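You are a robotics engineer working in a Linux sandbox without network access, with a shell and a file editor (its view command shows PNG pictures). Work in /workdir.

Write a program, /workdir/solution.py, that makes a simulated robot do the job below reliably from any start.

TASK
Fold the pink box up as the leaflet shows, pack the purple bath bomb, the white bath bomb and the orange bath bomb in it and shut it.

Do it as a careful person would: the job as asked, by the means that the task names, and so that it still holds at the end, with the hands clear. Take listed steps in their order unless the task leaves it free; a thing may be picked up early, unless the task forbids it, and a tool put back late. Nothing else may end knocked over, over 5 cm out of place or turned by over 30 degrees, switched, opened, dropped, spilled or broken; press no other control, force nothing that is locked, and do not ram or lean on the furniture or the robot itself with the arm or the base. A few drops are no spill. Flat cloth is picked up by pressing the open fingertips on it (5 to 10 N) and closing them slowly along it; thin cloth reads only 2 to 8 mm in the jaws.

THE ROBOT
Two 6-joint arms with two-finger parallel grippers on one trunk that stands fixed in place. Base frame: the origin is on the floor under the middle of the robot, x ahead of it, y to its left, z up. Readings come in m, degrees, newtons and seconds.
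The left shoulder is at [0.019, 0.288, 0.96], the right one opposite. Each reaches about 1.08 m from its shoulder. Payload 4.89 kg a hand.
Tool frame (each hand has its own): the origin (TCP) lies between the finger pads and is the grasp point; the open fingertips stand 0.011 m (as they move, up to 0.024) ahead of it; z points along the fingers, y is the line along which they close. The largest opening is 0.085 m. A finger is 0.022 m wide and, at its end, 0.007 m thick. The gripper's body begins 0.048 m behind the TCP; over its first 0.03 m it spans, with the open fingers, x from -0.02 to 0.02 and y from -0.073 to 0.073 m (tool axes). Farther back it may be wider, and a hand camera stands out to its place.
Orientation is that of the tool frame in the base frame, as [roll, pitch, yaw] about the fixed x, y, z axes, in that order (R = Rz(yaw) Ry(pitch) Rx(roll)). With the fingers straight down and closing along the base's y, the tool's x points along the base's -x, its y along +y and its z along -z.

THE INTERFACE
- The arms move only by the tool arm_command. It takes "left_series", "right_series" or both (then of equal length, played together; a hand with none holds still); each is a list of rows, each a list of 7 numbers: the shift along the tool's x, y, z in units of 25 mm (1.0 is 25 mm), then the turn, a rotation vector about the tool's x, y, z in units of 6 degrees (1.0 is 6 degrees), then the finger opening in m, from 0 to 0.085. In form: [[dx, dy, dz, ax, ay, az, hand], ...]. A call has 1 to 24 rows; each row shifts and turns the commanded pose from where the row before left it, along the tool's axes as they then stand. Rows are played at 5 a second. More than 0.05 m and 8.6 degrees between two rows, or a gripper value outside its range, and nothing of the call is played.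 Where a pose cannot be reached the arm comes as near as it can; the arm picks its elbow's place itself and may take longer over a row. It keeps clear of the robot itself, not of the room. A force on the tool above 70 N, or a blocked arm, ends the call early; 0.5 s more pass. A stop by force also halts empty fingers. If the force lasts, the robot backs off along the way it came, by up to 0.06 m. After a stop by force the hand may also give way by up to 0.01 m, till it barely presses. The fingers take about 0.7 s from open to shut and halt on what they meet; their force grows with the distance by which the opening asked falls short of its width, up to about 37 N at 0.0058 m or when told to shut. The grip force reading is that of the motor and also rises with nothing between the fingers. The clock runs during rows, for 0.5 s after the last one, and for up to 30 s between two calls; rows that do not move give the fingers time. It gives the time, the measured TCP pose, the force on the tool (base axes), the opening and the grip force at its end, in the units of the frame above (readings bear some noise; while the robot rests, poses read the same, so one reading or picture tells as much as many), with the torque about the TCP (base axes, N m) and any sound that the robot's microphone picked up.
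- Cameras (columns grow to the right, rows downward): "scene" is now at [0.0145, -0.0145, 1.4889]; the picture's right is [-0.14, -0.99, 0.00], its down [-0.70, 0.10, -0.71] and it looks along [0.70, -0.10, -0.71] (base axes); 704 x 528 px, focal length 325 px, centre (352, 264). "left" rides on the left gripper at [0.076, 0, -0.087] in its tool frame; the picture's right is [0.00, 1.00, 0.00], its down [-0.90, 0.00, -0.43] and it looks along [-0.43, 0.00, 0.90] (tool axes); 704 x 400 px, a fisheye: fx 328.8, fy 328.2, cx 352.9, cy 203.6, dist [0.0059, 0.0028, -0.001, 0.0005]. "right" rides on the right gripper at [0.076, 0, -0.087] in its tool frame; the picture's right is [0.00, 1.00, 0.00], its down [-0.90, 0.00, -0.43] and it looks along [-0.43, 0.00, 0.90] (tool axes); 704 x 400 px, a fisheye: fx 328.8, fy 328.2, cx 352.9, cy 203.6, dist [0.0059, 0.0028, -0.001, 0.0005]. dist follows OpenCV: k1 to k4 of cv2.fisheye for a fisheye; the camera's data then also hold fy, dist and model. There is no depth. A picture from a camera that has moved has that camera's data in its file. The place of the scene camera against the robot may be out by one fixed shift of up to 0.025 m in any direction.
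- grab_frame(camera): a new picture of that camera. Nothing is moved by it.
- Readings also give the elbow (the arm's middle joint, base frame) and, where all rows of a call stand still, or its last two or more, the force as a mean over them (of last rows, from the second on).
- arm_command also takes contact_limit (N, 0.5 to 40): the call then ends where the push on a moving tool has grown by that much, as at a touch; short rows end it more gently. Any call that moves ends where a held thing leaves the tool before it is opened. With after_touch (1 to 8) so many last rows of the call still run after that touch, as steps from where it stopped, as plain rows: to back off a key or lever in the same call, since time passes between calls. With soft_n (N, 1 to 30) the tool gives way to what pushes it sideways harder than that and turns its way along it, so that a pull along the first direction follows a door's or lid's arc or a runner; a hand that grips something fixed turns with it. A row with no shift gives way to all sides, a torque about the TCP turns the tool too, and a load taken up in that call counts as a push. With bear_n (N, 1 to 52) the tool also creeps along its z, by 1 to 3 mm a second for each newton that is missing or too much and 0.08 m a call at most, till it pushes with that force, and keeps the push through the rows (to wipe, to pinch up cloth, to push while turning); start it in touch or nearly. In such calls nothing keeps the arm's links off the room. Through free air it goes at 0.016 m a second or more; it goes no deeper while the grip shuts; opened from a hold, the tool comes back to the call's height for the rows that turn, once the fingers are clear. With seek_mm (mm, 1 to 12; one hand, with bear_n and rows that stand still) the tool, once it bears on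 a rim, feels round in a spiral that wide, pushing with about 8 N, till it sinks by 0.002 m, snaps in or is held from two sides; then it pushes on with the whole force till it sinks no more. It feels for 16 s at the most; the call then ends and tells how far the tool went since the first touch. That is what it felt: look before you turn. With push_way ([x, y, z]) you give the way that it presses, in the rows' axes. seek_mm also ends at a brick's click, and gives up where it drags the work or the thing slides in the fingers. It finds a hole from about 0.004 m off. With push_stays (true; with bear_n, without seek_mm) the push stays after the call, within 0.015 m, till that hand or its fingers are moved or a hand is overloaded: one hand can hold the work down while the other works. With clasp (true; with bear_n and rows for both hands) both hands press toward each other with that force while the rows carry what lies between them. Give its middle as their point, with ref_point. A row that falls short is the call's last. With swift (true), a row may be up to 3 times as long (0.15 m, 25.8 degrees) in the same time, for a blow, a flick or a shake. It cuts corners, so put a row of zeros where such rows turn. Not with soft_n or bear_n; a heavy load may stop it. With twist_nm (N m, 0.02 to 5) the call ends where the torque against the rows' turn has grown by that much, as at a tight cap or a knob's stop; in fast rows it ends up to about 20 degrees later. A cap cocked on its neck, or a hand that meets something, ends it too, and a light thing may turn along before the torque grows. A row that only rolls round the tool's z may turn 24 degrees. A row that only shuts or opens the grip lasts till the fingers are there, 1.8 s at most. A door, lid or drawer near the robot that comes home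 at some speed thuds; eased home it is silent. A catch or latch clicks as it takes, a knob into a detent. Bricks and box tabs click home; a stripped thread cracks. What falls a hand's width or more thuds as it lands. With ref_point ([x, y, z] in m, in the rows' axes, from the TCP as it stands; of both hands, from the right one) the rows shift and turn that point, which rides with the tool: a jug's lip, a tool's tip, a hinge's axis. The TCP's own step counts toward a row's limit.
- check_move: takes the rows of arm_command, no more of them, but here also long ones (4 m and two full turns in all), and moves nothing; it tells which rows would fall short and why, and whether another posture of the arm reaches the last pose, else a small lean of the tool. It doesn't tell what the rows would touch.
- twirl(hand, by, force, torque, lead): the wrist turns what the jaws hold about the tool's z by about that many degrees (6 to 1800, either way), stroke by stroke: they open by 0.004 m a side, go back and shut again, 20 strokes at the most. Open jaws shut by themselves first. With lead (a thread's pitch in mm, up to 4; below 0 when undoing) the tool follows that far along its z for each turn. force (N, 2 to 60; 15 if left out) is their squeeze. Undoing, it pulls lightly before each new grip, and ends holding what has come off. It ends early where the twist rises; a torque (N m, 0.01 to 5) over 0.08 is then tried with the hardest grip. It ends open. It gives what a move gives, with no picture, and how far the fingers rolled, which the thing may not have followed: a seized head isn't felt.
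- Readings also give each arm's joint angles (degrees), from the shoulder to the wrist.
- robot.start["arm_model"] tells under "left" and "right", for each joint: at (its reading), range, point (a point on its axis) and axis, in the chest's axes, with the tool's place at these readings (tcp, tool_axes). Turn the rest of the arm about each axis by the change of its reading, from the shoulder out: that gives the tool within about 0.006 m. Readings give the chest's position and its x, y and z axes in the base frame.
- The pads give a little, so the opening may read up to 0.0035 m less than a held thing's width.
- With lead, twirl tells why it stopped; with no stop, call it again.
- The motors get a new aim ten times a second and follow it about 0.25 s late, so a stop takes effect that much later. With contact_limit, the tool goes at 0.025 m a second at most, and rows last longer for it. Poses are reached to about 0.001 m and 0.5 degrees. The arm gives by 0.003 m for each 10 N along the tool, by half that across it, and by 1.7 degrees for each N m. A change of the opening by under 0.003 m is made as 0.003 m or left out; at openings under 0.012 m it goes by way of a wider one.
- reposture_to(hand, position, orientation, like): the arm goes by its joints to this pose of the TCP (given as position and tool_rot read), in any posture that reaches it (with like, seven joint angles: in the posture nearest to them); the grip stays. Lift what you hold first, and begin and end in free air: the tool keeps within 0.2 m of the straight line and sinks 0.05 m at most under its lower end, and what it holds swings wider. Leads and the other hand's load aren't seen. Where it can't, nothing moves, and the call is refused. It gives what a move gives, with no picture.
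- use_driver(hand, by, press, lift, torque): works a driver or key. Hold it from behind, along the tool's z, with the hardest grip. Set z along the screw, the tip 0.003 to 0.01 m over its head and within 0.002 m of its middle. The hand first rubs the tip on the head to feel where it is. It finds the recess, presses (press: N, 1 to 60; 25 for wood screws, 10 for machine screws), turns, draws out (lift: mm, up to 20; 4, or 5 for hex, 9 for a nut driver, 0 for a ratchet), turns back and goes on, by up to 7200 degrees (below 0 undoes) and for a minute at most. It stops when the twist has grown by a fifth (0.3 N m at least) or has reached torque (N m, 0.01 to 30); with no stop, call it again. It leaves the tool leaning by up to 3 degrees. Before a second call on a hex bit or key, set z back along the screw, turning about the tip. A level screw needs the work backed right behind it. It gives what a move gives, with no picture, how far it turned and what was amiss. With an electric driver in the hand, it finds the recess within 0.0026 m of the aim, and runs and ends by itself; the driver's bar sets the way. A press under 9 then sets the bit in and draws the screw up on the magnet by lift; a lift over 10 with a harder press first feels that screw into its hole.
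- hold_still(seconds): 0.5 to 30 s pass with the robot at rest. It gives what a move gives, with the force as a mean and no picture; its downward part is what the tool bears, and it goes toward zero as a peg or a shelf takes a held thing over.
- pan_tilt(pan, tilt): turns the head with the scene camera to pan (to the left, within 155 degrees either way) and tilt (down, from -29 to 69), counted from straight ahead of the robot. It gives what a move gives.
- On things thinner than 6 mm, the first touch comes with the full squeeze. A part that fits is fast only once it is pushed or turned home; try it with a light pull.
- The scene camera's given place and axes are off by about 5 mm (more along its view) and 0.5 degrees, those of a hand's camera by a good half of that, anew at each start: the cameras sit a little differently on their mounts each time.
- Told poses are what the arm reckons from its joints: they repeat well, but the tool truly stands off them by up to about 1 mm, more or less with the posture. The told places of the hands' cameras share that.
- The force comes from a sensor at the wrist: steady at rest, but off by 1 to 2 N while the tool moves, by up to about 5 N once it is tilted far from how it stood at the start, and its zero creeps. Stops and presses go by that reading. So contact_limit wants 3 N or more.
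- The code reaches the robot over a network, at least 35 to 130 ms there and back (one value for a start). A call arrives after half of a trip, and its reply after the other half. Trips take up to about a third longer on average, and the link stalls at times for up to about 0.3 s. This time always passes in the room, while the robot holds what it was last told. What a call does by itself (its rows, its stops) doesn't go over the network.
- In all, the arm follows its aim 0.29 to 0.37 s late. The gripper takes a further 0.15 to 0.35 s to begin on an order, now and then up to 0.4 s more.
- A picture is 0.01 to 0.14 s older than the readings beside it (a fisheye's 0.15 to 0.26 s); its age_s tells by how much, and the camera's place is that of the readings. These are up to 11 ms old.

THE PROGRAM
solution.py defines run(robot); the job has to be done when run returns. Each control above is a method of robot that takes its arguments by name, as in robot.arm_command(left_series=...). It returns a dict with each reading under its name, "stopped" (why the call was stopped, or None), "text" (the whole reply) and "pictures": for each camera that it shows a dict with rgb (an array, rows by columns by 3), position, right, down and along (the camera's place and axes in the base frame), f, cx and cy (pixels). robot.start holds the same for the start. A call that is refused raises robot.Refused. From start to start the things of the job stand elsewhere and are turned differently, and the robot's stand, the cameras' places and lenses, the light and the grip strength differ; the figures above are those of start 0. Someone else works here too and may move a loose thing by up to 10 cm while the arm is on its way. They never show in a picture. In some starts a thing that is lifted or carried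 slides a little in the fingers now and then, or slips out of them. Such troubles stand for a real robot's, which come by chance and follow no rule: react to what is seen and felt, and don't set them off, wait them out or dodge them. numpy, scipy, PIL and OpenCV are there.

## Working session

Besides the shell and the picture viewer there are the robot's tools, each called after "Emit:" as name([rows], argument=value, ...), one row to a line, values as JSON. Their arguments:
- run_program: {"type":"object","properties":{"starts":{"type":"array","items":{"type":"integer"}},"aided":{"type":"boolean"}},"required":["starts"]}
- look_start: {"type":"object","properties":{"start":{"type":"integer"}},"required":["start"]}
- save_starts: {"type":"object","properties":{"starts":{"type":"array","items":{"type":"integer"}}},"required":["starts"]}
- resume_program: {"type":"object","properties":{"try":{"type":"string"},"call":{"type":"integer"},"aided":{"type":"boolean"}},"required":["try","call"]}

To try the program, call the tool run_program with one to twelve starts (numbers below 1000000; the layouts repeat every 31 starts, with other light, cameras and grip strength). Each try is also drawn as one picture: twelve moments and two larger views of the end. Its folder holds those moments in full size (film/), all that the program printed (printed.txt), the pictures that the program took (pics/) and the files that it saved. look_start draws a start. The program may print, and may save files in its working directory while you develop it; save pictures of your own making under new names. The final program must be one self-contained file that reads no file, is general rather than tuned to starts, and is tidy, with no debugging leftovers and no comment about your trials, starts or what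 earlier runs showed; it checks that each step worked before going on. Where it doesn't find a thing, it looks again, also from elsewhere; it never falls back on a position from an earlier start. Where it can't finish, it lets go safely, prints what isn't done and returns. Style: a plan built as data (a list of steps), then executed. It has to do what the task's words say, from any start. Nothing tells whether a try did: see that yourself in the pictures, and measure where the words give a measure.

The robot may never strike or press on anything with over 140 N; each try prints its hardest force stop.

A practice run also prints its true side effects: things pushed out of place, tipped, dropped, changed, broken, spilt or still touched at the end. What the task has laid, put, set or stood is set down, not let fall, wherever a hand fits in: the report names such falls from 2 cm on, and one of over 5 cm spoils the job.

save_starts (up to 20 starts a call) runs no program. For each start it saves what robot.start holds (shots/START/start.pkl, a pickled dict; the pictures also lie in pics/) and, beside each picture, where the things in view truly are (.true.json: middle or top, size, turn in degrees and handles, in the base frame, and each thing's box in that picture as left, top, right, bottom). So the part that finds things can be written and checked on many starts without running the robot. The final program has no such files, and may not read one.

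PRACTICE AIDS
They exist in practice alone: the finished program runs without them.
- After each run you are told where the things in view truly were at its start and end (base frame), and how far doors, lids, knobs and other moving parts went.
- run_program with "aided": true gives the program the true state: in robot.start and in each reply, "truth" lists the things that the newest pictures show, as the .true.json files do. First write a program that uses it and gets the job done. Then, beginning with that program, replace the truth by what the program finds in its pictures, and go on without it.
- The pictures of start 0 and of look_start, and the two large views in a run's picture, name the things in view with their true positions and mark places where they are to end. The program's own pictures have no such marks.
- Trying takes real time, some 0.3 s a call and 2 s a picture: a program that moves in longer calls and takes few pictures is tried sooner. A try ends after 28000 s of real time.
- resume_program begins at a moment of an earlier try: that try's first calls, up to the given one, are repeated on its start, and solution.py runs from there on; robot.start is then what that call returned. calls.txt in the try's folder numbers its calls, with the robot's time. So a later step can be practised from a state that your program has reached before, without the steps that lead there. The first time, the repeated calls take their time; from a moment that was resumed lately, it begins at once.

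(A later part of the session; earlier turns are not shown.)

View /workdir/v/leaf.png

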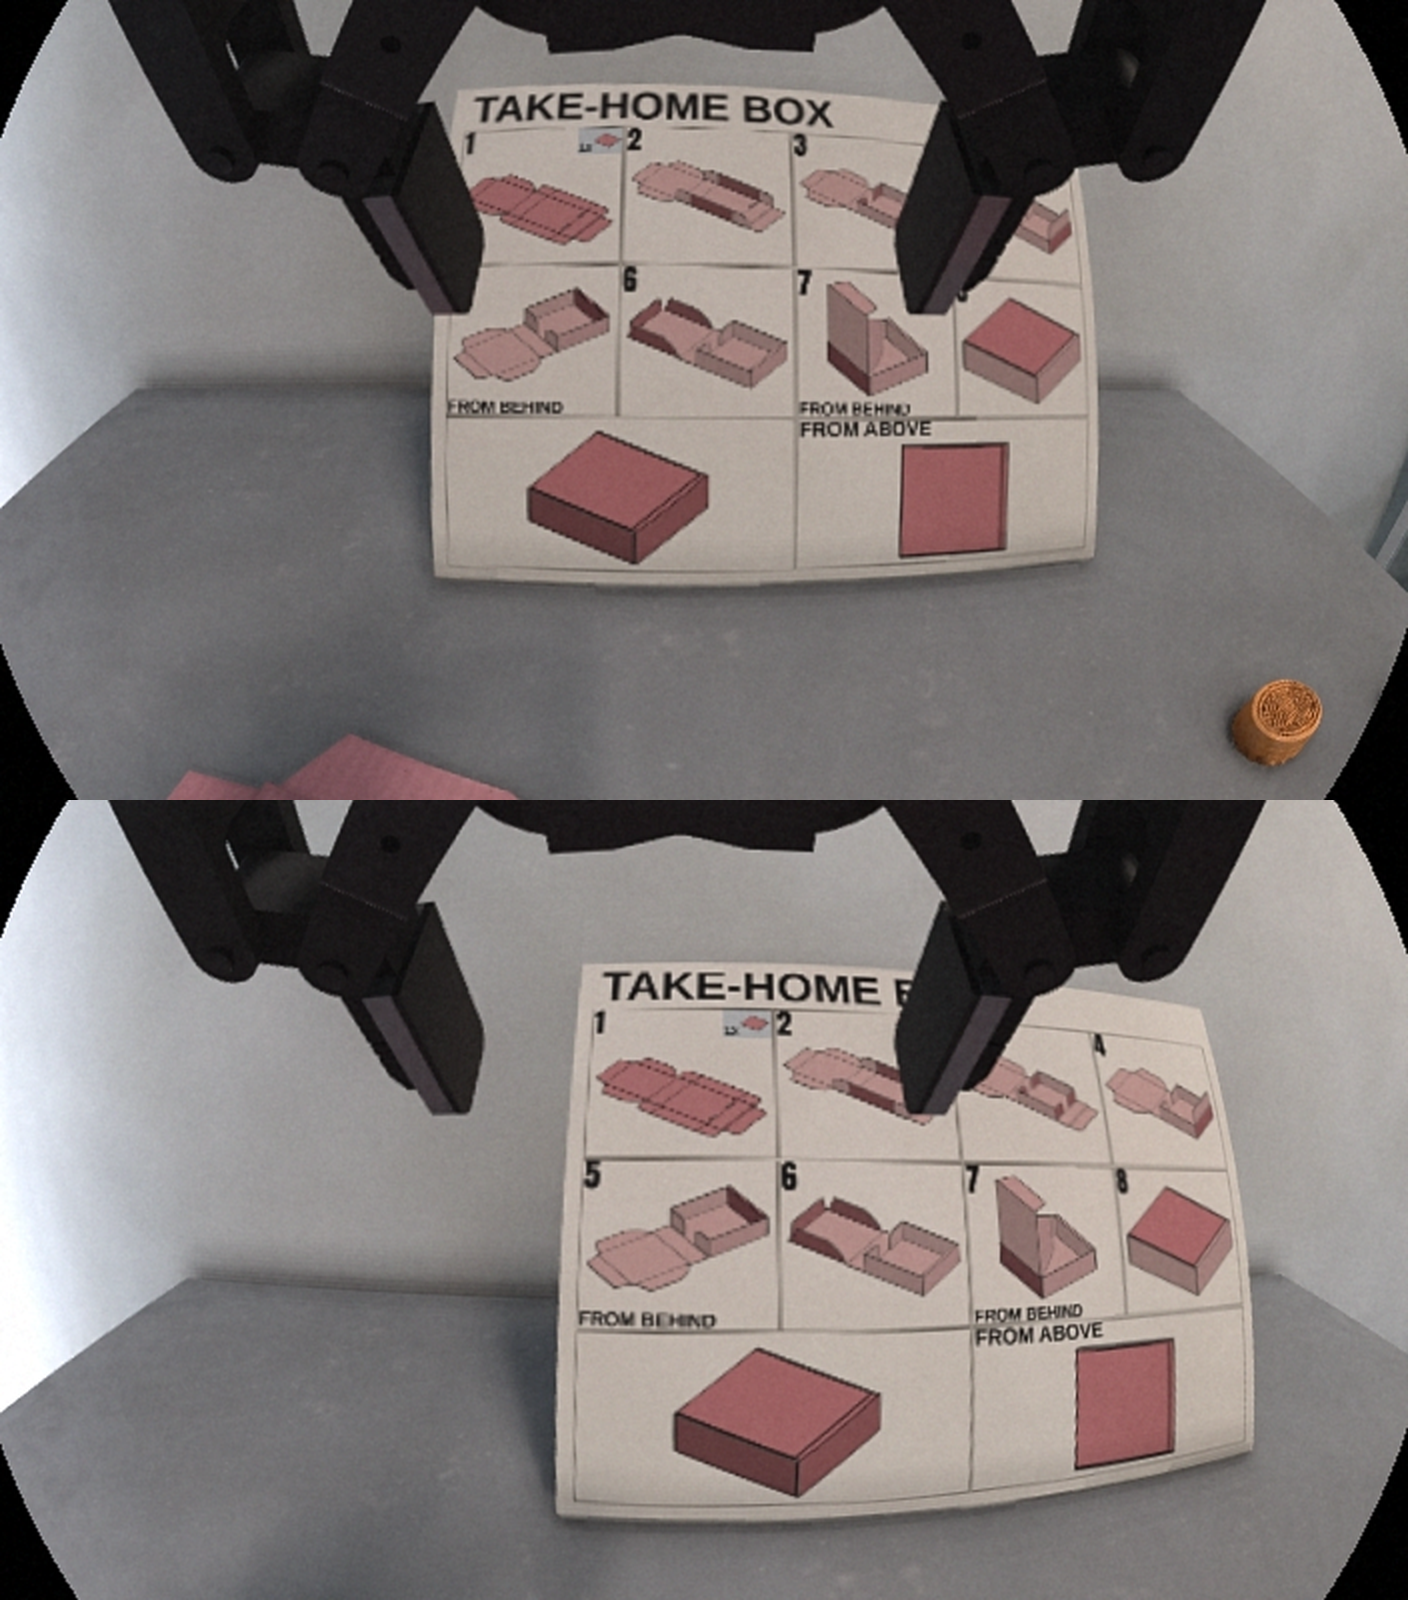

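View /workdir/v/blank.png

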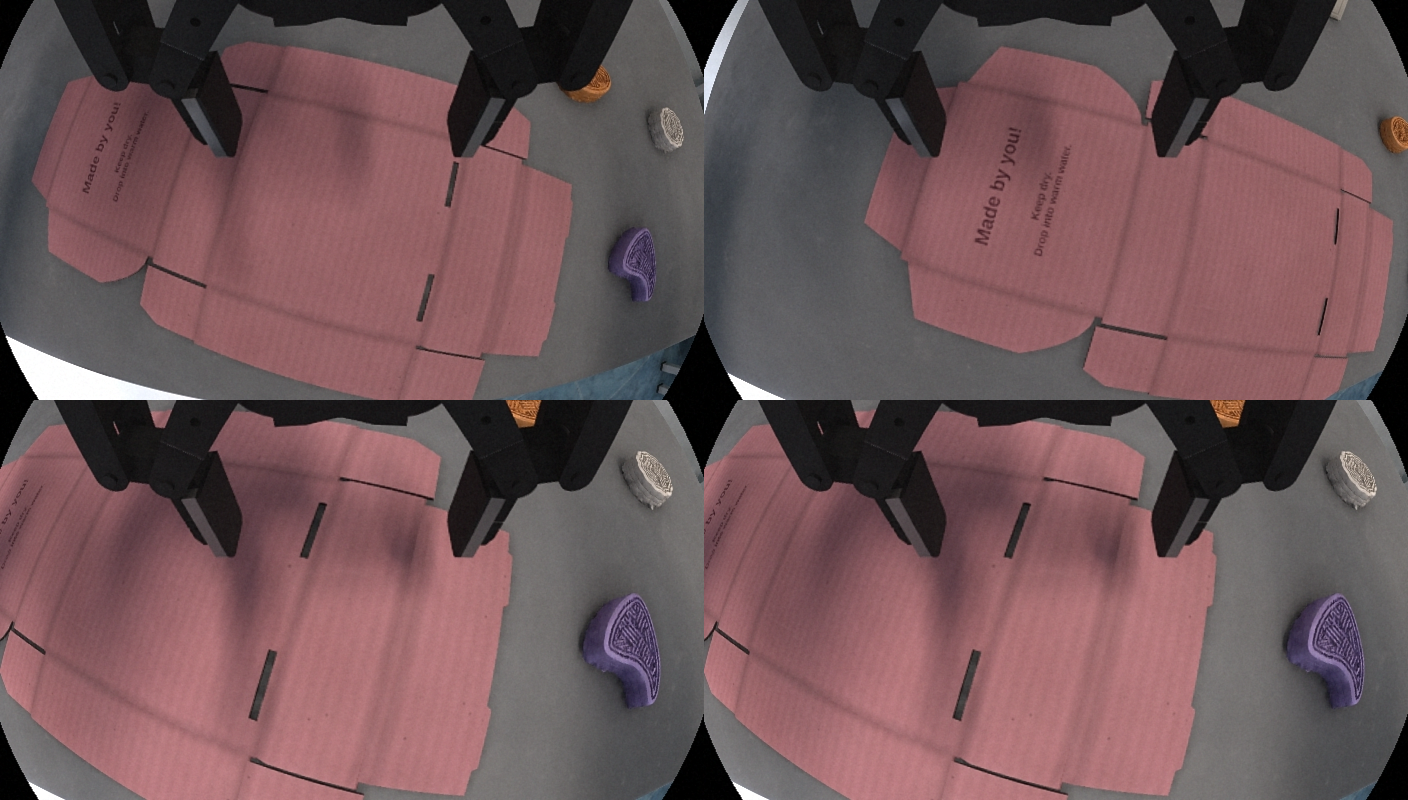

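```bash
cd /workdir; cat > dev/cam.py <<'E'
import numpy as np, cv2, json, pickle
from PIL import Image
def project(c,P):
    d=np.asarray(P,float)-np.asarray(c['position'])
    x,y,z=d@np.asarray(c['right']),d@np.asarray(c['down']),d@np.asarray(c['along'])
    if c.get('model')=='fisheye':
        r=np.hypot(x,y)+1e-12; t=np.arctan2(r,z); k=c['dist']
        td=t*(1+k[0]*t**2+k[1]*t**4+k[2]*t**6+k[3]*t**8)
        return np.stack([c['cx']+c['f']*td*x/r,c['cy']+c['fy']*td*y/r],-1)
    z=np.maximum(z,1e-6)
    return np.stack([c['cx']+c['f']*x/z,c['cy']+c['f']*y/z],-1)
def load(p):
    c=json.load(open(p+'.json')); c['rgb']=np.array(Image.open(p+'.png').convert('RGB')); return c
def boxR(yaw):
    y=np.radians(yaw); return np.array([[np.cos(y),-np.sin(y),0],[np.sin(y),np.cos(y),0],[0,0,1]])
def rectify(c,ctr,yaw,z,xr,yr,res):
    xs=np.arange(xr[1],xr[0],-res); ys=np.arange(yr[1],yr[0],-res)
    X,Y=np.meshgrid(xs,ys,indexing='ij')
    P=np.stack([X,Y,0*X],-1)@boxR(yaw).T+[ctr[0],ctr[1],z]
    uv=project(c,P).astype(np.float32)
    return cv2.remap(c['rgb'],uv[...,0]-0.5,uv[...,1]-0.5,cv2.INTER_CUBIC)
E
python3 - <<'E'
import sys; sys.path.insert(0,'dev')
from cam import *
P='runs/003_start0/pics/'
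out=[]
for n in ['009','011']:
    im=rectify(load(P+n+'_left'),[0.73,0.008],-15,0.743,(-0.15,0.15),(-0.21,0.36),0.00035).copy()
    for y in np.arange(-0.2,0.36,0.02):
        u=int((0.36-y)/0.00035); cv2.line(im,(u,0),(u,8),(255,255,0),1); cv2.putText(im,f'{y*1000:.0f}',(u-12,22),0,0.4,(255,255,0))
    for x in np.arange(-0.14,0.15,0.02):
        v=int((0.15-x)/0.00035); cv2.line(im,(0,v),(8,v),(255,255,0),1); cv2.putText(im,f'{x*1000:.0f}',(10,v+4),0,0.4,(255,255,0))
    out.append(im)
Image.fromarray(np.vstack(out)).save('v/rect.png')
E
```

```text
(no output)
```

View /workdir/v/rect.png

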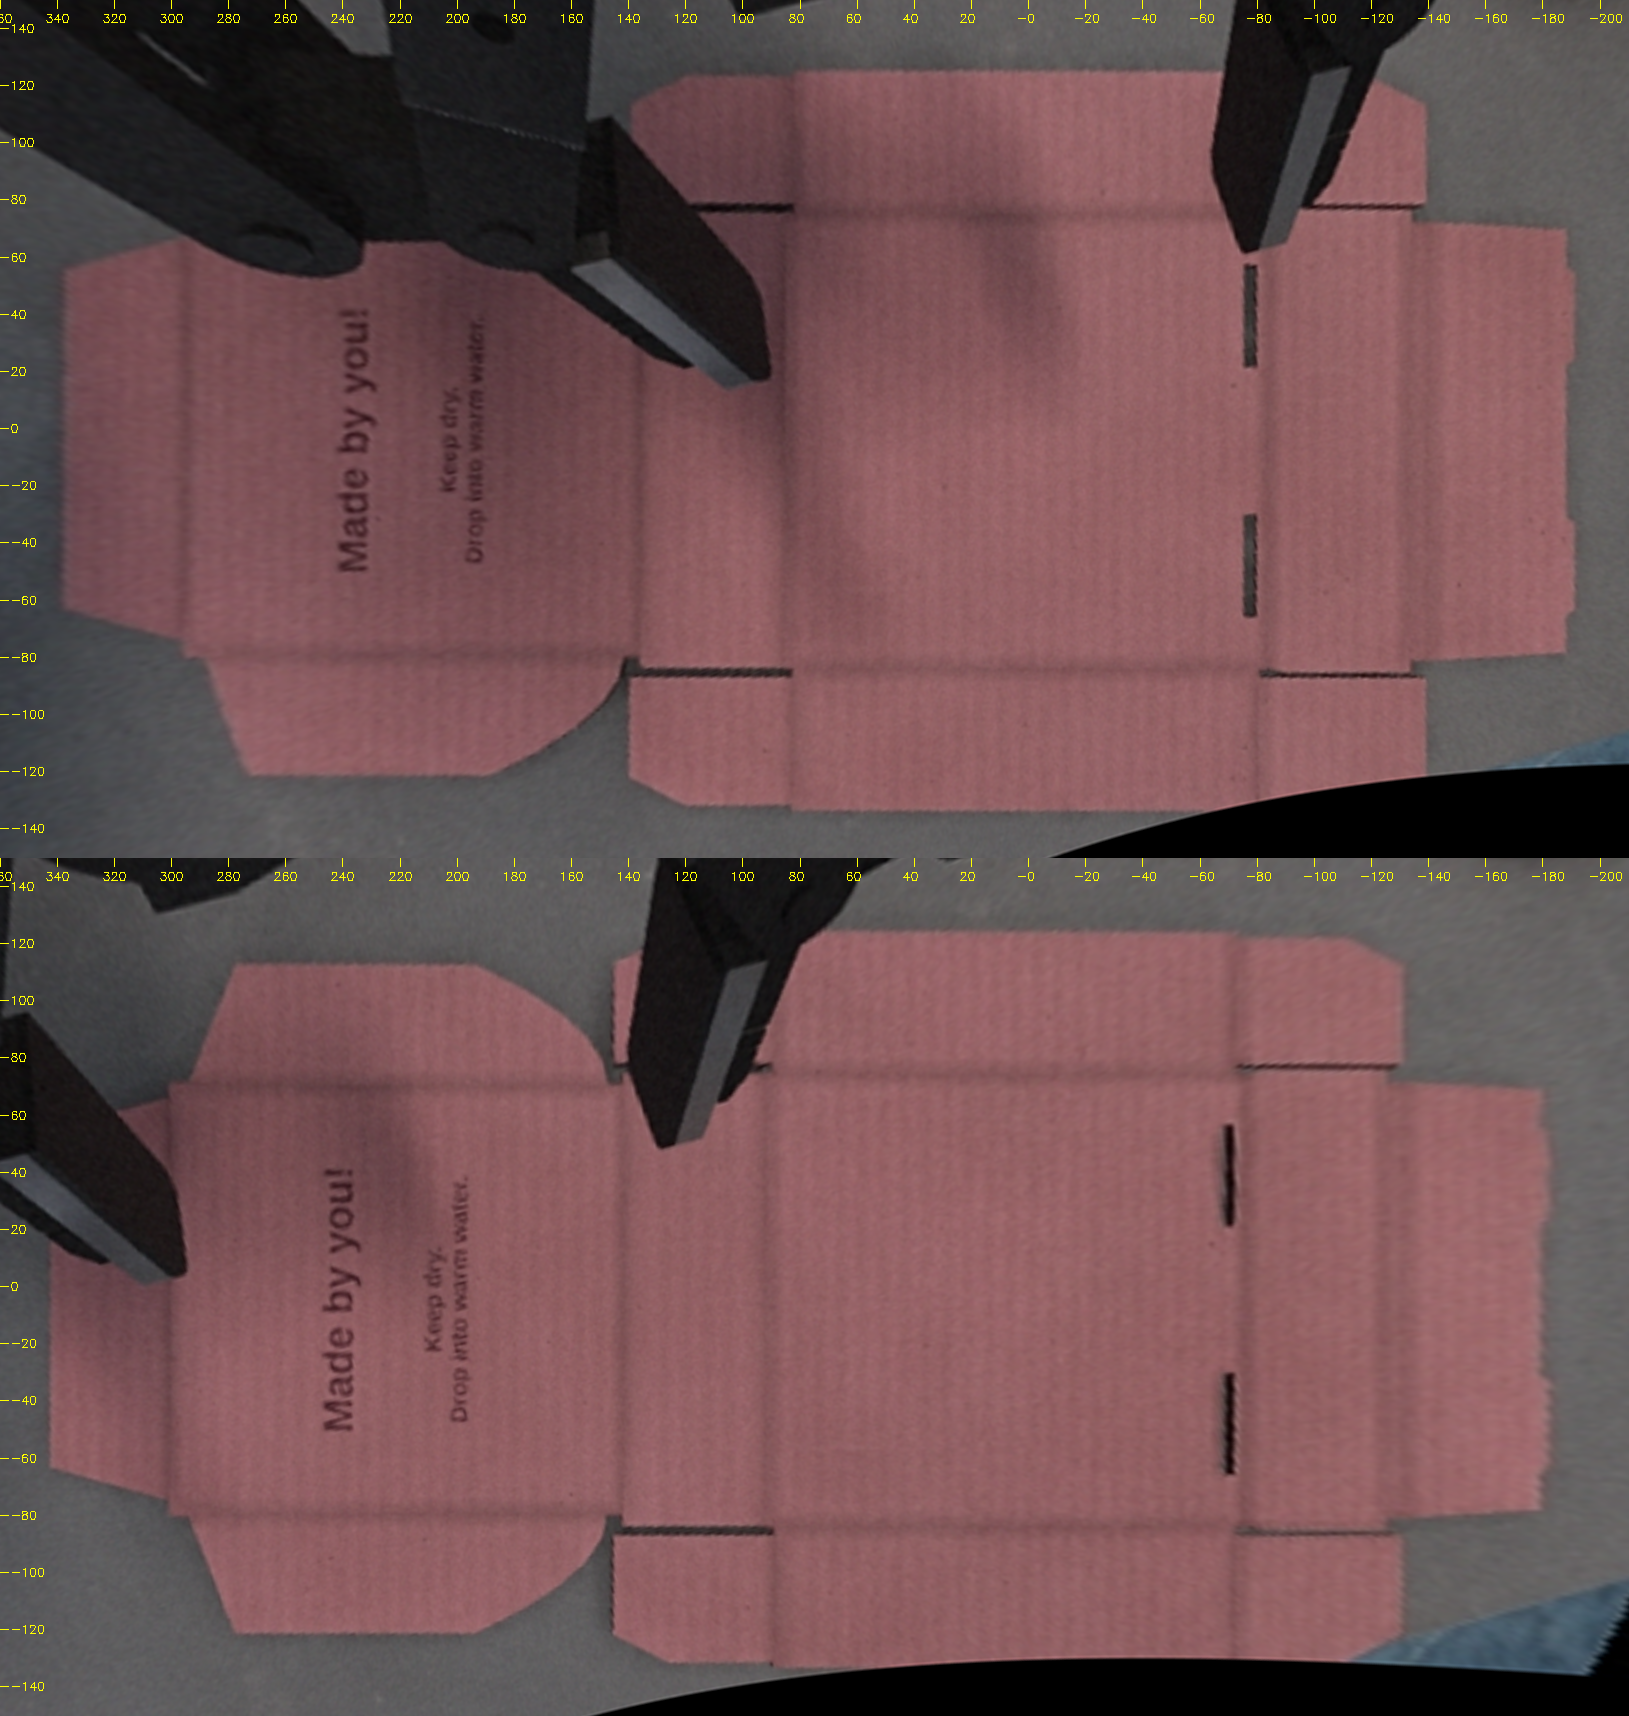

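```bash
cd /workdir; cat > dev/base1.py <<'E'
import numpy as np, cv2, time
from scipy.spatial.transform import Rotation as Rot
np.set_printoptions(precision=4, suppress=True, linewidth=160)
H=('left','right')
def rpy(a): return Rot.from_euler('xyz', a, degrees=True).as_matrix()
def rot(axis, deg):
    axis=np.asarray(axis,float); return Rot.from_rotvec(axis/np.linalg.norm(axis)*np.radians(deg)).as_matrix()
X,Y,Z=np.eye(3)
DOWN=np.diag([-1.,1,-1])
def frame(z, y):
    z=np.asarray(z,float); z=z/np.linalg.norm(z); y=np.asarray(y,float); y=y-z*(y@z); y/=np.linalg.norm(y)
    return np.column_stack([np.cross(y,z),y,z])
def tip(g): return 0.011+np.sqrt(0.0575**2-(0.037-(0.085-g)/2)**2)-0.044
def sind(a): return np.sin(np.radians(a))
def cosd(a): return np.cos(np.radians(a))
class Bot:
    def __init__(s, robot):
        s.r=robot; s.last=robot.start
        s.p={h:np.array(s.last[h+'_position']) for h in H}
        s.R={h:rpy(s.last[h+'_tool_rot']) for h in H}
        s.g={h:min(0.085,s.last[h+'_finger_gap']) for h in H}
        s.T={}
        s.note(s.last)
    def note(s,r):
        t=r.get('truth')
        if t:
            if isinstance(t,dict): t=t.get('things',t)
            for k in t: s.T[k['name']]=k
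            s.seen=[k['name'] for k in t]
    def boxframe(s):
        b=s.T['pink box']; c=np.array(b['centre']); yaw=b['yaw']
        loc={'lid':(0,.1377),'lid flap':(0,.3008),'inner wall':(0,-.1443),'back wall':(0,.0866),'front wall':(0,-.0865),'left side':(-.0815,0),'right side':(.0815,0)}
        A=[(0,0)];B=[c[:2]]
        flat=abs(s.T.get('pink box back wall',{}).get('now',0))<2
        for k,v in loc.items():
            n='pink box '+k
            if n in s.seen and (k in('back wall','front wall','left side','right side') or (flat and k=='lid')): A.append(v);B.append(s.T[n]['pivot'][:2])
        A=np.array(A);B=np.array(B)
        if len(A)>2:
            a=A-A.mean(0);bb=B-B.mean(0)
            yaw=np.degrees(np.arctan2((a[:,0]*bb[:,1]-a[:,1]*bb[:,0]).sum(),(a*bb).sum()))
        s.BR=rot(Z,yaw); s.Bc=np.array([*(B.mean(0)-s.BR[:2,:2]@A.mean(0)),0.74]); s.yaw=yaw
    def W(s,p): return s.Bc+s.BR@np.asarray(p,float)
    def L(s,p): return s.BR.T@(np.asarray(p,float)-s.Bc)
    def sync(s,h):
        s.p[h]=np.array(s.last[h+'_position']); s.R[h]=rpy(s.last[h+'_tool_rot'])
    def rows(s,h,way,step=0.04,turn=8,ns=None):
        p,R,g=s.p[h],s.R[h],s.g[h]; out=[]
        for k,(p1,R1,g1) in enumerate(way):
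            p1=np.asarray(p1,float)
            rv=Rot.from_matrix(R.T@R1).as_rotvec()
            n=max(1,int(np.ceil(max(np.linalg.norm(p1-p)/step,np.degrees(np.linalg.norm(rv))/turn))))
            if ns: n=ns[k]
            d=(p1-p)/n; dR=Rot.from_rotvec(rv/n).as_matrix()
            for i in range(n):
                out.append([*(R.T@d/0.025),*(np.degrees(rv/n)/6),g1]); R=R@dR
            p,R,g=p1,R1,g1
        s.p[h],s.R[h],s.g[h]=p,R,g
        return [[float(v) for v in r] for r in out]
    def pose(s,h,t,R=None,g=None):
        """tip position and orientation in the box frame -> TCP pose"""
        R=s.R[h] if R is None else s.BR@R; g=s.g[h] if g is None else g
        return (s.W(t)-R[:,2]*tip(g),R,g)
    def tipnow(s,h):
        R=rpy(s.last[h+'_tool_rot']); return s.L(np.array(s.last[h+'_position'])+R[:,2]*tip(s.last[h+'_finger_gap']))
    def play(s,rows,**kw):
        n=max(len(v) for v in rows.values())
        for h in rows: rows[h]=rows[h]+[[0,0,0,0,0,0,rows[h][-1][6]]]*(n-len(rows[h]))
        for i in range(0,n,24):
            s.last=s.r.arm_command(**{h+'_series':rows[h][i:i+24] for h in rows},**kw); s.note(s.last)
            if s.last['stopped']:
                for h in rows: s.sync(h)
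                break
        return s.last
    def go(s,h,t,R=None,g=None,step=0.04,tag='',**kw):
        s.play({h:s.rows(h,[s.pose(h,t,R,g)],step)},**kw); s.log(h,tag,t); return s.last
    def path(s,h,way,step=0.04,tag='',**kw):
        s.play({h:s.rows(h,[s.pose(h,*w) for w in way],step)},**kw); s.log(h,tag,way[-1][0]); return s.last
    def log(s,h,tag='',t=None):
        l=s.last
        f=s.BR.T@np.array(l[h+'_contact_force'])
        e='' if t is None else ' err'+str(np.round((s.tipnow(h)-t)*1000,1))
        ex=[x for x in l['text'].split('\n') if any(w in x for w in('sound','short','heard','clear'))]
        print(f"{l['time_s']:.0f}s {tag} {h[0]} tip{np.round(s.tipnow(h)*1000,1)}{e} F{np.round(f,1)} g{l[h+'_finger_gap']*1000:.1f}",l['stopped'] or '',*ex)
    def ang(s,tag=''):
        ab=lambda n:''.join(w[0] for w in n.split()[2:]) if len(n.split())>3 else n.split()[2]
        b=s.T['pink box']
        print('   ',tag,{ab(n):s.T[n]['now'] for n in sorted(s.seen) if 'now' in s.T[n] and abs(s.T[n]['now'])>0.4},'box',np.round(s.L(b['centre'])*1000),round(b['yaw']-s.yaw,1),b['tilt'])
    def snap(s,cam='scene',tag=''):
        r=s.r.grab_frame(camera=cam); s.note(r); s.ang(tag+' '+cam); return r['pictures'][cam]
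E
cat dev/base1.py > solution.py; cat >> solution.py <<'E'
def run(robot):
    b=Bot(robot); b.boxframe(); print(b.Bc,b.yaw)
    RL=rot(X,-30)@DOWN; RR=rot(X,20)@DOWN
    b.go('left',[0,0.04,0.08],RL,0.0)
    b.go('left',[0,0.04,0.02])
    b.go('left',[0,0.04,-0.005],contact_limit=8,step=0.003,tag='hold')
    b.go('right',[-0.15,-0.04,0.10],DOWN,0.0)
    b.go('right',[-0.15,-0.04,0.012])
    b.go('right',[-0.15,-0.04,-0.005],contact_limit=4,step=0.002,tag='table')
    print(b.last['text'])
    z=b.tipnow('right')[2]+0.001
    b.go('right',[-0.15,-0.04,z])
    b.snap('right')
    b.go('right',[-0.135,-0.04,z],contact_limit=4,step=0.001,tag='edge')
    b.log('left'); b.ang()
    x=b.tipnow('right')[0]
    for a in [3,6,10,15,20,30,40,50]:
        b.go('right',[x+0.051*(1-cosd(a)),-0.04,z+0.051*sind(a)],step=0.003,tag=str(a)); b.ang()
    b.snap('right'); b.snap('left')
    b.go('right',[-0.16,-0.04,0.04],step=0.01); b.snap('right')
E
```

```text
(no output)
```

Emit:
run_program(starts=[1], aided=true)

```text
start 1: the program ran to its end; ended at 30 s after 21 calls; force stops 0; side effects: kueh box is still touched; picture: runs/004_start1/film.png
truly, at the start (base frame, m): pink box middle [0.752, -0.011, 0.741], turned 1.0 degrees; purple bath bomb middle [0.678, -0.289, 0.75], turned 148.0 degrees; pink box inside top [0.752, -0.009, 0.743], turned 1.0 degrees; white bath bomb middle [0.838, -0.285, 0.751], turned -41.0 degrees; orange bath bomb middle [0.955, -0.172, 0.75], turned 141.0 degrees; pink box left back ear middle [0.643, 0.099, 0.741], turned to 0.0 degrees (shut 90.0, open 0.0); pink box left side middle [0.645, -0.013, 0.741], turned to -0.0 degrees (shut 90.0, open 0.0); pink box left lid wing middle [0.652, 0.21, 0.741], turned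 to 0.0 degrees (shut 90.0, open 0.0); pink box back wall middle [0.75, 0.101, 0.741], turned to -0.0 degrees (shut 90.0, open 0.0); pink box lid middle [0.749, 0.208, 0.741], turned to 0.0 degrees (shut 90.0, open 0.0); pink box left front ear middle [0.647, -0.125, 0.741], turned to -0.0 degrees (shut 90.0, open 0.0); pink box inner wall middle [0.755, -0.181, 0.741], turned to -0.0 degrees (shut 90.0, open 0.0); pink box lid flap middle [0.747, 0.311, 0.741], turned to 0.0 degrees (shut 90.0, open 0.0); pink box wall top middle [0.754, -0.152, 0.741], turned to -0.0 degrees (shut 90.0, open 0.0); pink box front wall middle [0.754, -0.123, 0.741], turned to -0.0 degrees (shut 90.0, open 0.0); pink box right back ear middle [0.857, 0.102, 0.741], turned to 0.0 degrees (shut 90.0, open 0.0)
truly, at the end (base frame, m): pink box middle [0.759, -0.01, 0.741], turned 2.0 degrees; purple bath bomb middle [0.678, -0.289, 0.75], turned 148.0 degrees; pink box inside top [0.759, -0.008, 0.743], turned 2.0 degrees; white bath bomb middle [0.838, -0.285, 0.751], turned -41.0 degrees; orange bath bomb middle [0.955, -0.172, 0.75], turned 141.0 degrees; pink box back wall middle [0.754, 0.103, 0.741], turned to 0.0 degrees (shut 90.0, open 0.0); pink box left side middle [0.652, -0.014, 0.741], turned to 0.0 degrees (shut 90.0, open 0.0); pink box left front ear middle [0.657, -0.127, 0.742], turned to 0.0 degrees (shut 90.0, open 0.0); pink box left back ear middle [0.647, 0.097, 0.742], turned to 0.0 degrees (shut 90.0, open 0.0); pink box right side middle [0.866, -0.005, 0.742], turned to 0.0 degrees (shut 90.0, open 0.0); pink box right back ear middle [0.861, 0.107, 0.742], turned to 0.0 degrees (shut 90.0, open 0.0); pink box front wall middle [0.764, -0.122, 0.742], turned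 to 0.0 degrees (shut 90.0, open 0.0); pink box lid middle [0.749, 0.209, 0.741], turned to -0.0 degrees (shut 90.0, open 0.0); pink box wall top middle [0.765, -0.151, 0.742], turned to -0.0 degrees (shut 90.0, open 0.0); pink box left lid wing middle [0.652, 0.209, 0.741], turned to 0.0 degrees (shut 90.0, open 0.0); pink box right front ear middle [0.871, -0.117, 0.742], turned to 0.0 degrees (shut 90.0, open 0.0)
truly, parts that move: pink box left back ear turns from 90 (shut) to 0 (open) degrees: 0 at the start, 0 to 0 on the way, 0 at the end; pink box left side turns from 90 (shut) to 0 (open) degrees: -0 at the start, -0 to -0 on the way, 0 at the end; pink box left lid wing turns from 90 (shut) to 0 (open) degrees: 0 at the start, 0 to 0 on the way, 0 at the end; pink box back wall turns from 90 (shut) to 0 (open) degrees: -0 at the start, -0 to -0 on the way, 0 at the end; pink box lid turns from 90 (shut) to 0 (open) degrees: 0 at the start, 0 to 0 on the way, -0 at the end; pink box left front ear turns from 90 (shut) to 0 (open) degrees: -0 at the start, -0 to -0 on the way, 0 at the end; pink box inner wall turns from 90 (shut) to 0 (open) degrees: -0 at the start, -0 to -0 on the way, -0 at the end; pink box lid flap turns from 90 (shut) to 0 (open) degrees: 0 at the start, 0 to 0 on the way, 0 at the end
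9.7    0.5] err[-0.6  0.3  5.5] F[-0.5 -0.4  1.7] g0.0 stopped in row 8 (right hand): the force on the tool changed by as much as was asked; the commanded pose now lies on the row's line, as far along as the tool got
time_s: 12.6
left_position: [0.7512, 0.0418, 0.7657]
left_tool_rot: [-150.0, 0.2, -179.5]
left_contact_force: [0.2, -2.6, 2.0]
left_moment: [0.35, -0.05, 0.06]
left_finger_gap: 0.0
left_gripper_force: 16.3
left_joint angles: [10.0, 51.3, 0.0, 80.5, 138.0, 60.6, 12.1]
left_elbow: [0.3861, 0.356, 1.226]
right_position: [0.6021, -0.0526, 0.7647]
right_tool_rot: [-179.9, -0.1, -179.1]
right_contact_force: [-0.5, -0.4, 1.7]
right_moment: [0.05, -0.11, 0.02]
right_finger_gap: 0.0
right_gripper_force: 16.1
right_joint angles: [22.3, 39.3, 0.0, 96.6, 135.8, 90.1, 21.5]
right_elbow: [0.3059, -0.311, 1.289]
right joints allow a turn about the tool's z of: [150.0, -190.0]
chest position: [0.0002, -0.0, 0.9603]
chest axes: [[1.0, 0.0, 0.0], [0.0, 1.0, 0.0], [0.0, 0.0, 1.0]]
head pan, tilt: [-5.9, 46.8]
stopped in row 8 (right hand): the force on the tool changed by as much as was asked; the commanded pose now lies on the row's line, as far along as the tool got
14s  r tip[-149.5  -40.1    1.5] err[ 0.5 -0.1  0. ] F[-0.4 -0.5  0.3] g0.0 
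     right {} box [-0. -0.  1.] 0.2 0
18s edge r tip[-135.4  -40.6    1.5] err[-0.4 -0.6  0. ] F[-0.7 -0.3 -0.4] g0.0 
18s  l tip[-0.1 40.6  4.8] F[ 0.1 -2.3  1.3] g0.0 
     {} box [7. 1. 1.] 1.2 0
19s 3 r tip[-135.6  -40.5    4.4] err[-0.3 -0.5  0.2] F[-0.1 -1.1  0.1] g0.0 
     {} box [7. 1. 1.] 1.2 0
20s 6 r tip[-135.5  -40.4    6.8] err[-0.4 -0.4 -0. ] F[ 0.4 -1.1 -0.3] g0.0 
     {} box [7. 1. 1.] 1.2 0
21s 10 r tip[-135.8  -40.4   10. ] err[-1.2 -0.4 -0.4] F[-0.  -0.2  0. ] g0.0 
     {} box [7. 1. 1.] 1.2 0
22s 15 r tip[-133.7  -40.7   15. ] err[-0.  -0.7  0.3] F[-0.1 -0.4 -0.4] g0.0 
     {} box [7. 1. 1.] 1.2 0
24s 20 r tip[-132.7  -40.1   18.8] err[-0.4 -0.1 -0.1] F[-0.1 -0.8 -0.4] g0.0 
     {} box [7. 1. 1.] 1.2 0
25s 30 r tip[-128.7  -40.5   27.2] err[-0.1 -0.5  0.2] F[-0.4 -0.9 -0.5] g0.0 
     {} box [7. 1. 1.] 1.2 0
26s 40 r tip[-124.   -40.1   34.2] err[-0.5 -0.1 -0.1] F[-0.5 -0.5 -0.5] g0.0 
     {} box [7. 1. 1.] 1.2 0
28s 50 r tip[-117.2  -40.    40.9] err[-0.  -0.   0.3] F[-0.5 -0.1 -0.3] g0.0 
     {} box [7. 1. 1.] 1.2 0
     right {} box [7. 1. 1.] 1.2 0
     left {} box [7. 1. 1.] 1.2 0
30s  r tip[-159.9  -40.4   40.3] err[ 0.1 -0.4  0.3] F[ 0.1 -0.5  0.3] g0.0 
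     right {} box [7. 1. 1.] 1.2 0
```

```bash
cd /workdir; cat > dev/mont.py <<'E'
import sys,glob,os,numpy as np
from PIL import Image,ImageDraw
# usage: mont.py run [first] [count] [cols] [scale]
run=sorted(glob.glob('runs/'+sys.argv[1]+'*'))[-1] if sys.argv[1]!='-' else sorted(glob.glob('runs/*'))[-1]
fs=[f for f in sorted(glob.glob(run+'/pics/*.png'),key=lambda f:(int(os.path.basename(f).split('_')[0]),f)) if not os.path.basename(f).startswith('000')]
a=int(sys.argv[2]) if len(sys.argv)>2 else 0; n=int(sys.argv[3]) if len(sys.argv)>3 else 6; cols=int(sys.argv[4]) if len(sys.argv)>4 else 2; sc=float(sys.argv[5]) if len(sys.argv)>5 else 1
print(run,len(fs))
fs=fs[a:][:n]; W,Hh=int(704*sc),int(400*sc)
M=Image.new('RGB',(W*cols,Hh*((len(fs)+cols-1)//cols)))
for i,f in enumerate(fs):
    im=Image.open(f).convert('RGB')
    im=im.crop((176,164,528,364)) if 'scene' in f else im.rotate(180)
    im=im.resize((W,Hh),Image.LANCZOS); ImageDraw.Draw(im).text((4,4),os.path.basename(f),fill=(255,255,0))
    M.paste(im,(W*(i%cols),Hh*(i//cols)))
M.save('v/m.png')
E
python3 dev/mont.py 004; head -3 runs/004*/printed.txt | cut -c1-200
```

```text
runs/004_start1 4
[ 0.7521 -0.0109  0.74  ] 0.766828577707897
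2s  l tip[-0.1 40.4 80.2] err[-0.1  0.4  0.2] F[ 0.1 -1.2  1.3] g0.0 
4s  l tip[ 0.1 40.5 20.1] err[0.1 0.5 0.1] F[-0.  -1.3  1.2] g0.0 
```

View /workdir/v/m.png

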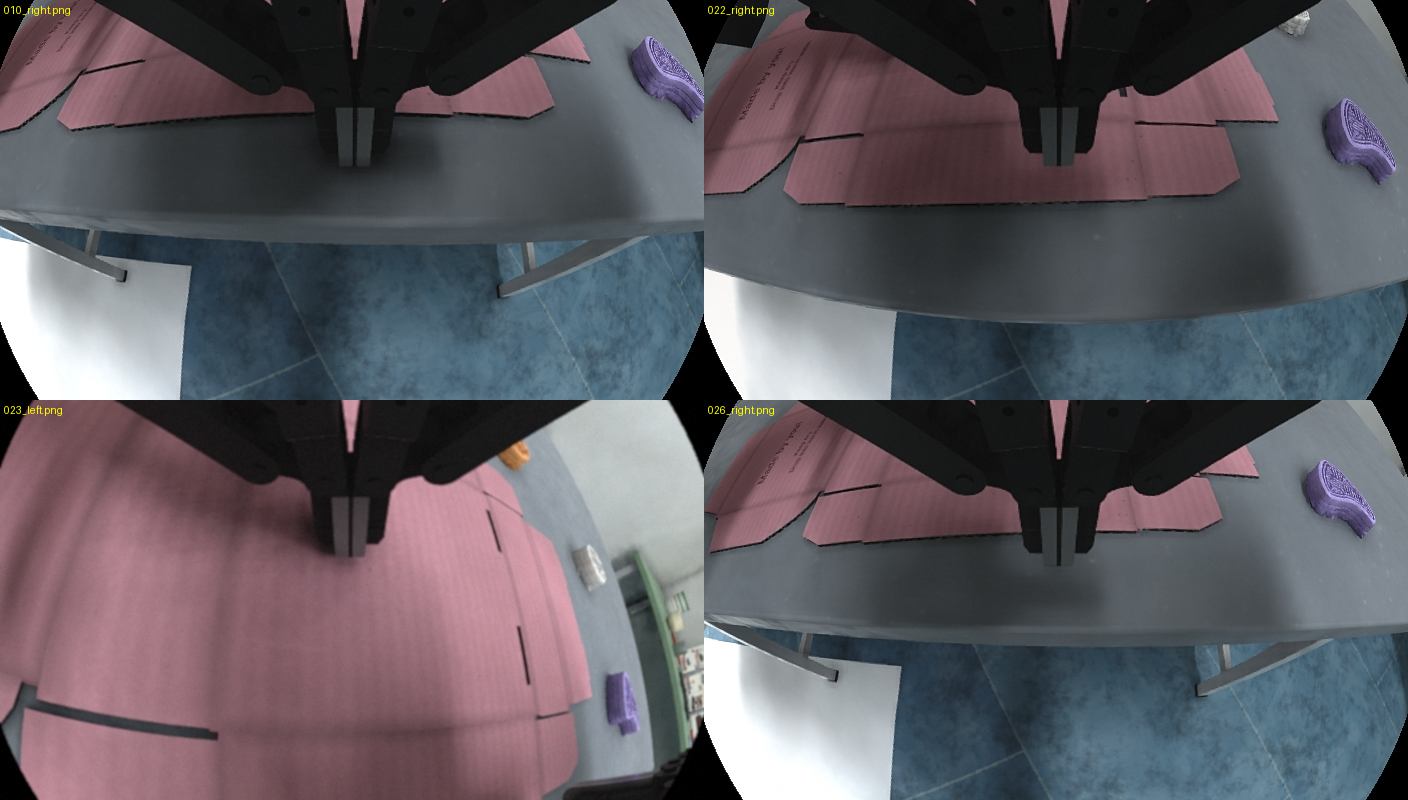

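```bash
cd /workdir; cat >> dev/base1.py <<'E'
_log=open('log.txt','w')
def print(*a):
    _log.write(' '.join(str(x) for x in a)+'\n'); _log.flush()
E
sed -i "s/,l\['stopped'\] or '',\*ex)/,(l['stopped'] or '')[:70],*ex)/" dev/base1.py
cat dev/base1.py > solution.py; cat >> solution.py <<'E'
def run(robot):
    b=Bot(robot); b.boxframe(); print(b.Bc,b.yaw)
    RL=rot(X,-30)@DOWN; RR=rot(X,20)@DOWN
    b.go('left',[0,0.04,0.08],DOWN,0.0)
    b.go('left',[0,0.04,0.01])
    b.go('left',[0,0.04,-0.005],contact_limit=5,step=0.002,tag='card')
    b.go('left',[0,0.04,0.01],RL)
    b.go('left',[0,0.04,0.0],tag='hold')
    b.go('left',[0,0.04,-0.002],tag='hold')
    b.go('right',[-0.15,-0.04,0.10],DOWN,0.0)
    b.go('right',[-0.15,-0.04,0.012])
    b.go('right',[-0.15,-0.04,-0.005],contact_limit=4,step=0.002,tag='table')
    z=b.tipnow('right')[2]+0.0005
    b.go('right',[-0.15,-0.04,z])
    b.snap('right')
    b.go('right',[-0.135,-0.04,z],contact_limit=4,step=0.001,tag='edge')
    b.log('left'); b.ang()
    x=b.tipnow('right')[0]+0.001
    b.go('right',[x,-0.04,z],tag='push')
    for a in [3,6,10,15,20,30,40,50]:
        b.go('right',[x+0.051*(1-cosd(a)),-0.04,z+0.051*sind(a)],step=0.003,tag=str(a)); b.ang()
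    b.snap('right'); b.snap('left')
    b.go('right',[-0.16,-0.04,0.04],step=0.01); b.snap('right')
E
```

```text
(no output)
```

Emit:
run_program(starts=[1], aided=true)

```text
start 1: the program ran to its end; ended at 34 s after 25 calls; force stops 0; side effects: kueh box is still touched; picture: runs/005_start1/film.png
truly, at the start (base frame, m): pink box middle [0.752, -0.011, 0.741], turned 1.0 degrees; purple bath bomb middle [0.678, -0.289, 0.75], turned 148.0 degrees; pink box inside top [0.752, -0.009, 0.743], turned 1.0 degrees; white bath bomb middle [0.838, -0.285, 0.751], turned -41.0 degrees; orange bath bomb middle [0.955, -0.172, 0.75], turned 141.0 degrees; pink box left back ear middle [0.643, 0.099, 0.741], turned to 0.0 degrees (shut 90.0, open 0.0); pink box left side middle [0.645, -0.013, 0.741], turned to -0.0 degrees (shut 90.0, open 0.0); pink box left lid wing middle [0.652, 0.21, 0.741], turned to 0.0 degrees (shut 90.0, open 0.0); pink box back wall middle [0.75, 0.101, 0.741], turned to -0.0 degrees (shut 90.0, open 0.0); pink box lid middle [0.749, 0.208, 0.741], turned to 0.0 degrees (shut 90.0, open 0.0); pink box left front ear middle [0.647, -0.125, 0.741], turned to -0.0 degrees (shut 90.0, open 0.0); pink box inner wall middle [0.755, -0.181, 0.741], turned to -0.0 degrees (shut 90.0, open 0.0); pink box lid flap middle [0.747, 0.311, 0.741], turned to 0.0 degrees (shut 90.0, open 0.0); pink box wall top middle [0.754, -0.152, 0.741], turned to -0.0 degrees (shut 90.0, open 0.0); pink box front wall middle [0.754, -0.123, 0.741], turned to -0.0 degrees (shut 90.0, open 0.0); pink box right back ear middle [0.857, 0.102, 0.741], turned to 0.0 degrees (shut 90.0, open 0.0)
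truly, at the end (base frame, m): pink box middle [0.756, -0.01, 0.741], turned 2.0 degrees; purple bath bomb middle [0.678, -0.289, 0.75], turned 148.0 degrees; pink box inside top [0.756, -0.009, 0.743], turned 2.0 degrees; white bath bomb middle [0.838, -0.285, 0.751], turned -41.0 degrees; orange bath bomb middle [0.955, -0.172, 0.75], turned 141.0 degrees; pink box back wall middle [0.752, 0.102, 0.741], turned to 0.0 degrees (shut 90.0, open 0.0); pink box left side middle [0.649, -0.014, 0.742], turned to 0.0 degrees (shut 90.0, open 0.0); pink box left front ear middle [0.653, -0.127, 0.742], turned to 0.0 degrees (shut 90.0, open 0.0); pink box right side middle [0.863, -0.006, 0.742], turned to 0.0 degrees (shut 90.0, open 0.0); pink box left back ear middle [0.645, 0.097, 0.742], turned to 0.0 degrees (shut 90.0, open 0.0); pink box right back ear middle [0.859, 0.105, 0.742], turned to 0.0 degrees (shut 90.0, open 0.0); pink box front wall middle [0.76, -0.122, 0.742], turned to 0.0 degrees (shut 90.0, open 0.0); pink box lid middle [0.748, 0.209, 0.741], turned to -0.0 degrees (shut 90.0, open 0.0); pink box wall top middle [0.761, -0.151, 0.742], turned to -0.0 degrees (shut 90.0, open 0.0); pink box left lid wing middle [0.651, 0.209, 0.741], turned to 0.0 degrees (shut 90.0, open 0.0); pink box right front ear middle [0.867, -0.119, 0.742], turned to 0.0 degrees (shut 90.0, open 0.0)
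truly, parts that move: pink box left back ear turns from 90 (shut) to 0 (open) degrees: 0 at the start, 0 to 0 on the way, 0 at the end; pink box left side turns from 90 (shut) to 0 (open) degrees: -0 at the start, -0 to -0 on the way, 0 at the end; pink box left lid wing turns from 90 (shut) to 0 (open) degrees: 0 at the start, 0 to 0 on the way, 0 at the end; pink box back wall turns from 90 (shut) to 0 (open) degrees: -0 at the start, -0 to -0 on the way, 0 at the end; pink box lid turns from 90 (shut) to 0 (open) degrees: 0 at the start, 0 to 0 on the way, -0 at the end; pink box left front ear turns from 90 (shut) to 0 (open) degrees: -0 at the start, -0 to -0 on the way, 0 at the end; pink box inner wall turns from 90 (shut) to 0 (open) degrees: -0 at the start, -0 to -0 on the way, -0 at the end; pink box lid flap turns from 90 (shut) to 0 (open) degrees: 0 at the start, 0 to 0 on the way, 0 at the end
```

```bash
cd /workdir; cat $(ls -d runs/* | tail -1)/log.txt
```

```text
[ 0.7521 -0.0109  0.74  ] 0.766828577707897
2s  l tip[ 0.1 40.8 80.5] err[0.1 0.8 0.5] F[0.6 1.3 0.7] g0.0 
4s  l tip[-0.  40.3 10.1] err[-0.   0.3  0.1] F[0.9 0.6 0.1] g0.0 
6s card l tip[-0.1 40.4  2.6] err[-0.1  0.4  7.6] F[ 0.3 -0.   1.1] g0.0 stopped in row 8 (left hand): the force on the tool changed by as much
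7s  l tip[ 0.  40.1 10. ] err[0.  0.1 0. ] F[-0.2 -2.3  0.6] g0.0 
8s hold l tip[ 0.2 39.7  3.9] err[ 0.2 -0.3  3.9] F[-2.3 -1.2  8.4] g0.0 
9s hold l tip[ 0.3 39.8  3.5] err[ 0.3 -0.2  5.5] F[-3.4 -0.7 12.1] g0.0 
12s  r tip[-150.8  -39.7   99.8] err[-0.8  0.3 -0.2] F[ 0.1 -0.6  0.2] g0.0 
14s  r tip[-150.5  -39.4   12.5] err[-0.5  0.6  0.5] F[-0.2 -0.3  0.2] g0.0 
16s table r tip[-150.4  -39.6    0.8] err[-0.4  0.4  5.8] F[-0.  -0.8  1.1] g0.0 stopped in row 9 (right hand): the force on the tool changed by as muc
17s  r tip[-149.7  -40.4    0.7] err[ 0.3 -0.4 -0.6] F[-0.1 -0.7  0.3] g0.0 
     right {} box [-0. -0.  1.] 0.2 0
21s edge r tip[-139.5  -40.5    1.2] err[-4.5 -0.5 -0.1] F[-0.5 -1.1 -0.3] g0.0 stopped in row 15 (right hand): the force on the tool changed by as mu
21s  l tip[ 0.7 40.3  4.8] F[ 0.4 -1.5  1.8] g0.0 stopped in row 15 (right hand): the force on the tool changed by as mu
     {} box [3. 1. 1.] 1.2 0
22s push r tip[-138.9  -39.8    1. ] err[-0.4  0.2 -0.3] F[-0.1 -0.4 -0.2] g0.0 
23s 3 r tip[-138.9  -39.7    3.8] err[-0.5  0.3 -0.2] F[-0.2 -0.7 -0.6] g0.0 
     {} box [4. 1. 1.] 1.2 0
24s 6 r tip[-138.6  -39.4    6.4] err[-0.4  0.6 -0.2] F[-0.3 -0.5 -0.2] g0.0 
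     {} box [4. 1. 1.] 1.2 0
25s 10 r tip[-137.6  -39.6    9.7] err[ 0.1  0.4 -0.5] F[-0.1 -0.6 -0.4] g0.0 
     {} box [4. 1. 1.] 1.2 0
26s 15 r tip[-136.8  -39.8   14.6] err[-0.   0.2  0.1] F[-0.4 -0.3 -0.5] g0.0 
     {} box [4. 1. 1.] 1.2 0
27s 20 r tip[-135.8  -40.    18.6] err[-0.4  0.  -0.1] F[-0.7 -0.6 -0.6] g0.0 
     {} box [4. 1. 1.] 1.2 0
29s 30 r tip[-132.3  -39.4   26.8] err[-0.7  0.6  0. ] F[-0.3 -0.7 -0.2] g0.0 
     {} box [4. 1. 1.] 1.2 0
30s 40 r tip[-127.4  -39.3   33.9] err[-0.9  0.7 -0.2] F[-0.3 -0.3 -0.1] g0.0 
     {} box [4. 1. 1.] 1.2 0
32s 50 r tip[-120.8  -40.4   39.6] err[-0.5 -0.4 -0.8] F[-0.5 -0.6  0.1] g0.0 
     {} box [4. 1. 1.] 1.2 0
     right {} box [4. 1. 1.] 1.2 0
     left {} box [4. 1. 1.] 1.2 0
33s  r tip[-160.   -40.3   40. ] err[-0.  -0.3 -0. ] F[-0.1 -0.9  0. ] g0.0 
     right {} box [4. 1. 1.] 1.2 0
```

```bash
cd /workdir; cat dev/base1.py > solution.py; cat >> solution.py <<'E'
def run(robot):
    b=Bot(robot); b.boxframe(); print(b.Bc,b.yaw)
    RL=rot(X,-35)@DOWN; RR=rot(X,15)@DOWN
    b.go('left',[0,0.0,0.08],RL,0.0)
    b.go('left',[0,0.0,0.008])
    b.play({'left':[[0,0,0,0,0,0,0]]*4},bear_n=25,push_stays=True,push_way=[float(v) for v in b.R['left'].T@-Z]); b.log('left','hold'); print(b.last['text'].split('\n')[-1])
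    b.go('right',[-0.15,-0.0,0.10],DOWN,0.0)
    b.go('right',[-0.15,-0.0,0.012])
    z=0.0012
    b.go('right',[-0.15,-0.0,z],step=0.004)
    b.snap('right')
    for x in np.arange(-0.145,-0.138,0.001):
        b.go('right',[x,0,z],step=0.003,tag='edge')
        if b.last['right_contact_force'][0]<-5: break
    b.log('left'); b.ang()
    for a in [3,6,10,15,20,30,40,50]:
        b.go('right',[x+0.051*(1-cosd(a)),-0.0,z+0.051*sind(a)],step=0.003,tag=str(a)); b.ang()
    b.snap('right'); b.snap('left')
    b.go('right',[-0.16,-0.0,0.04],step=0.01); b.snap('right')
E
```

```text
(no output)
```

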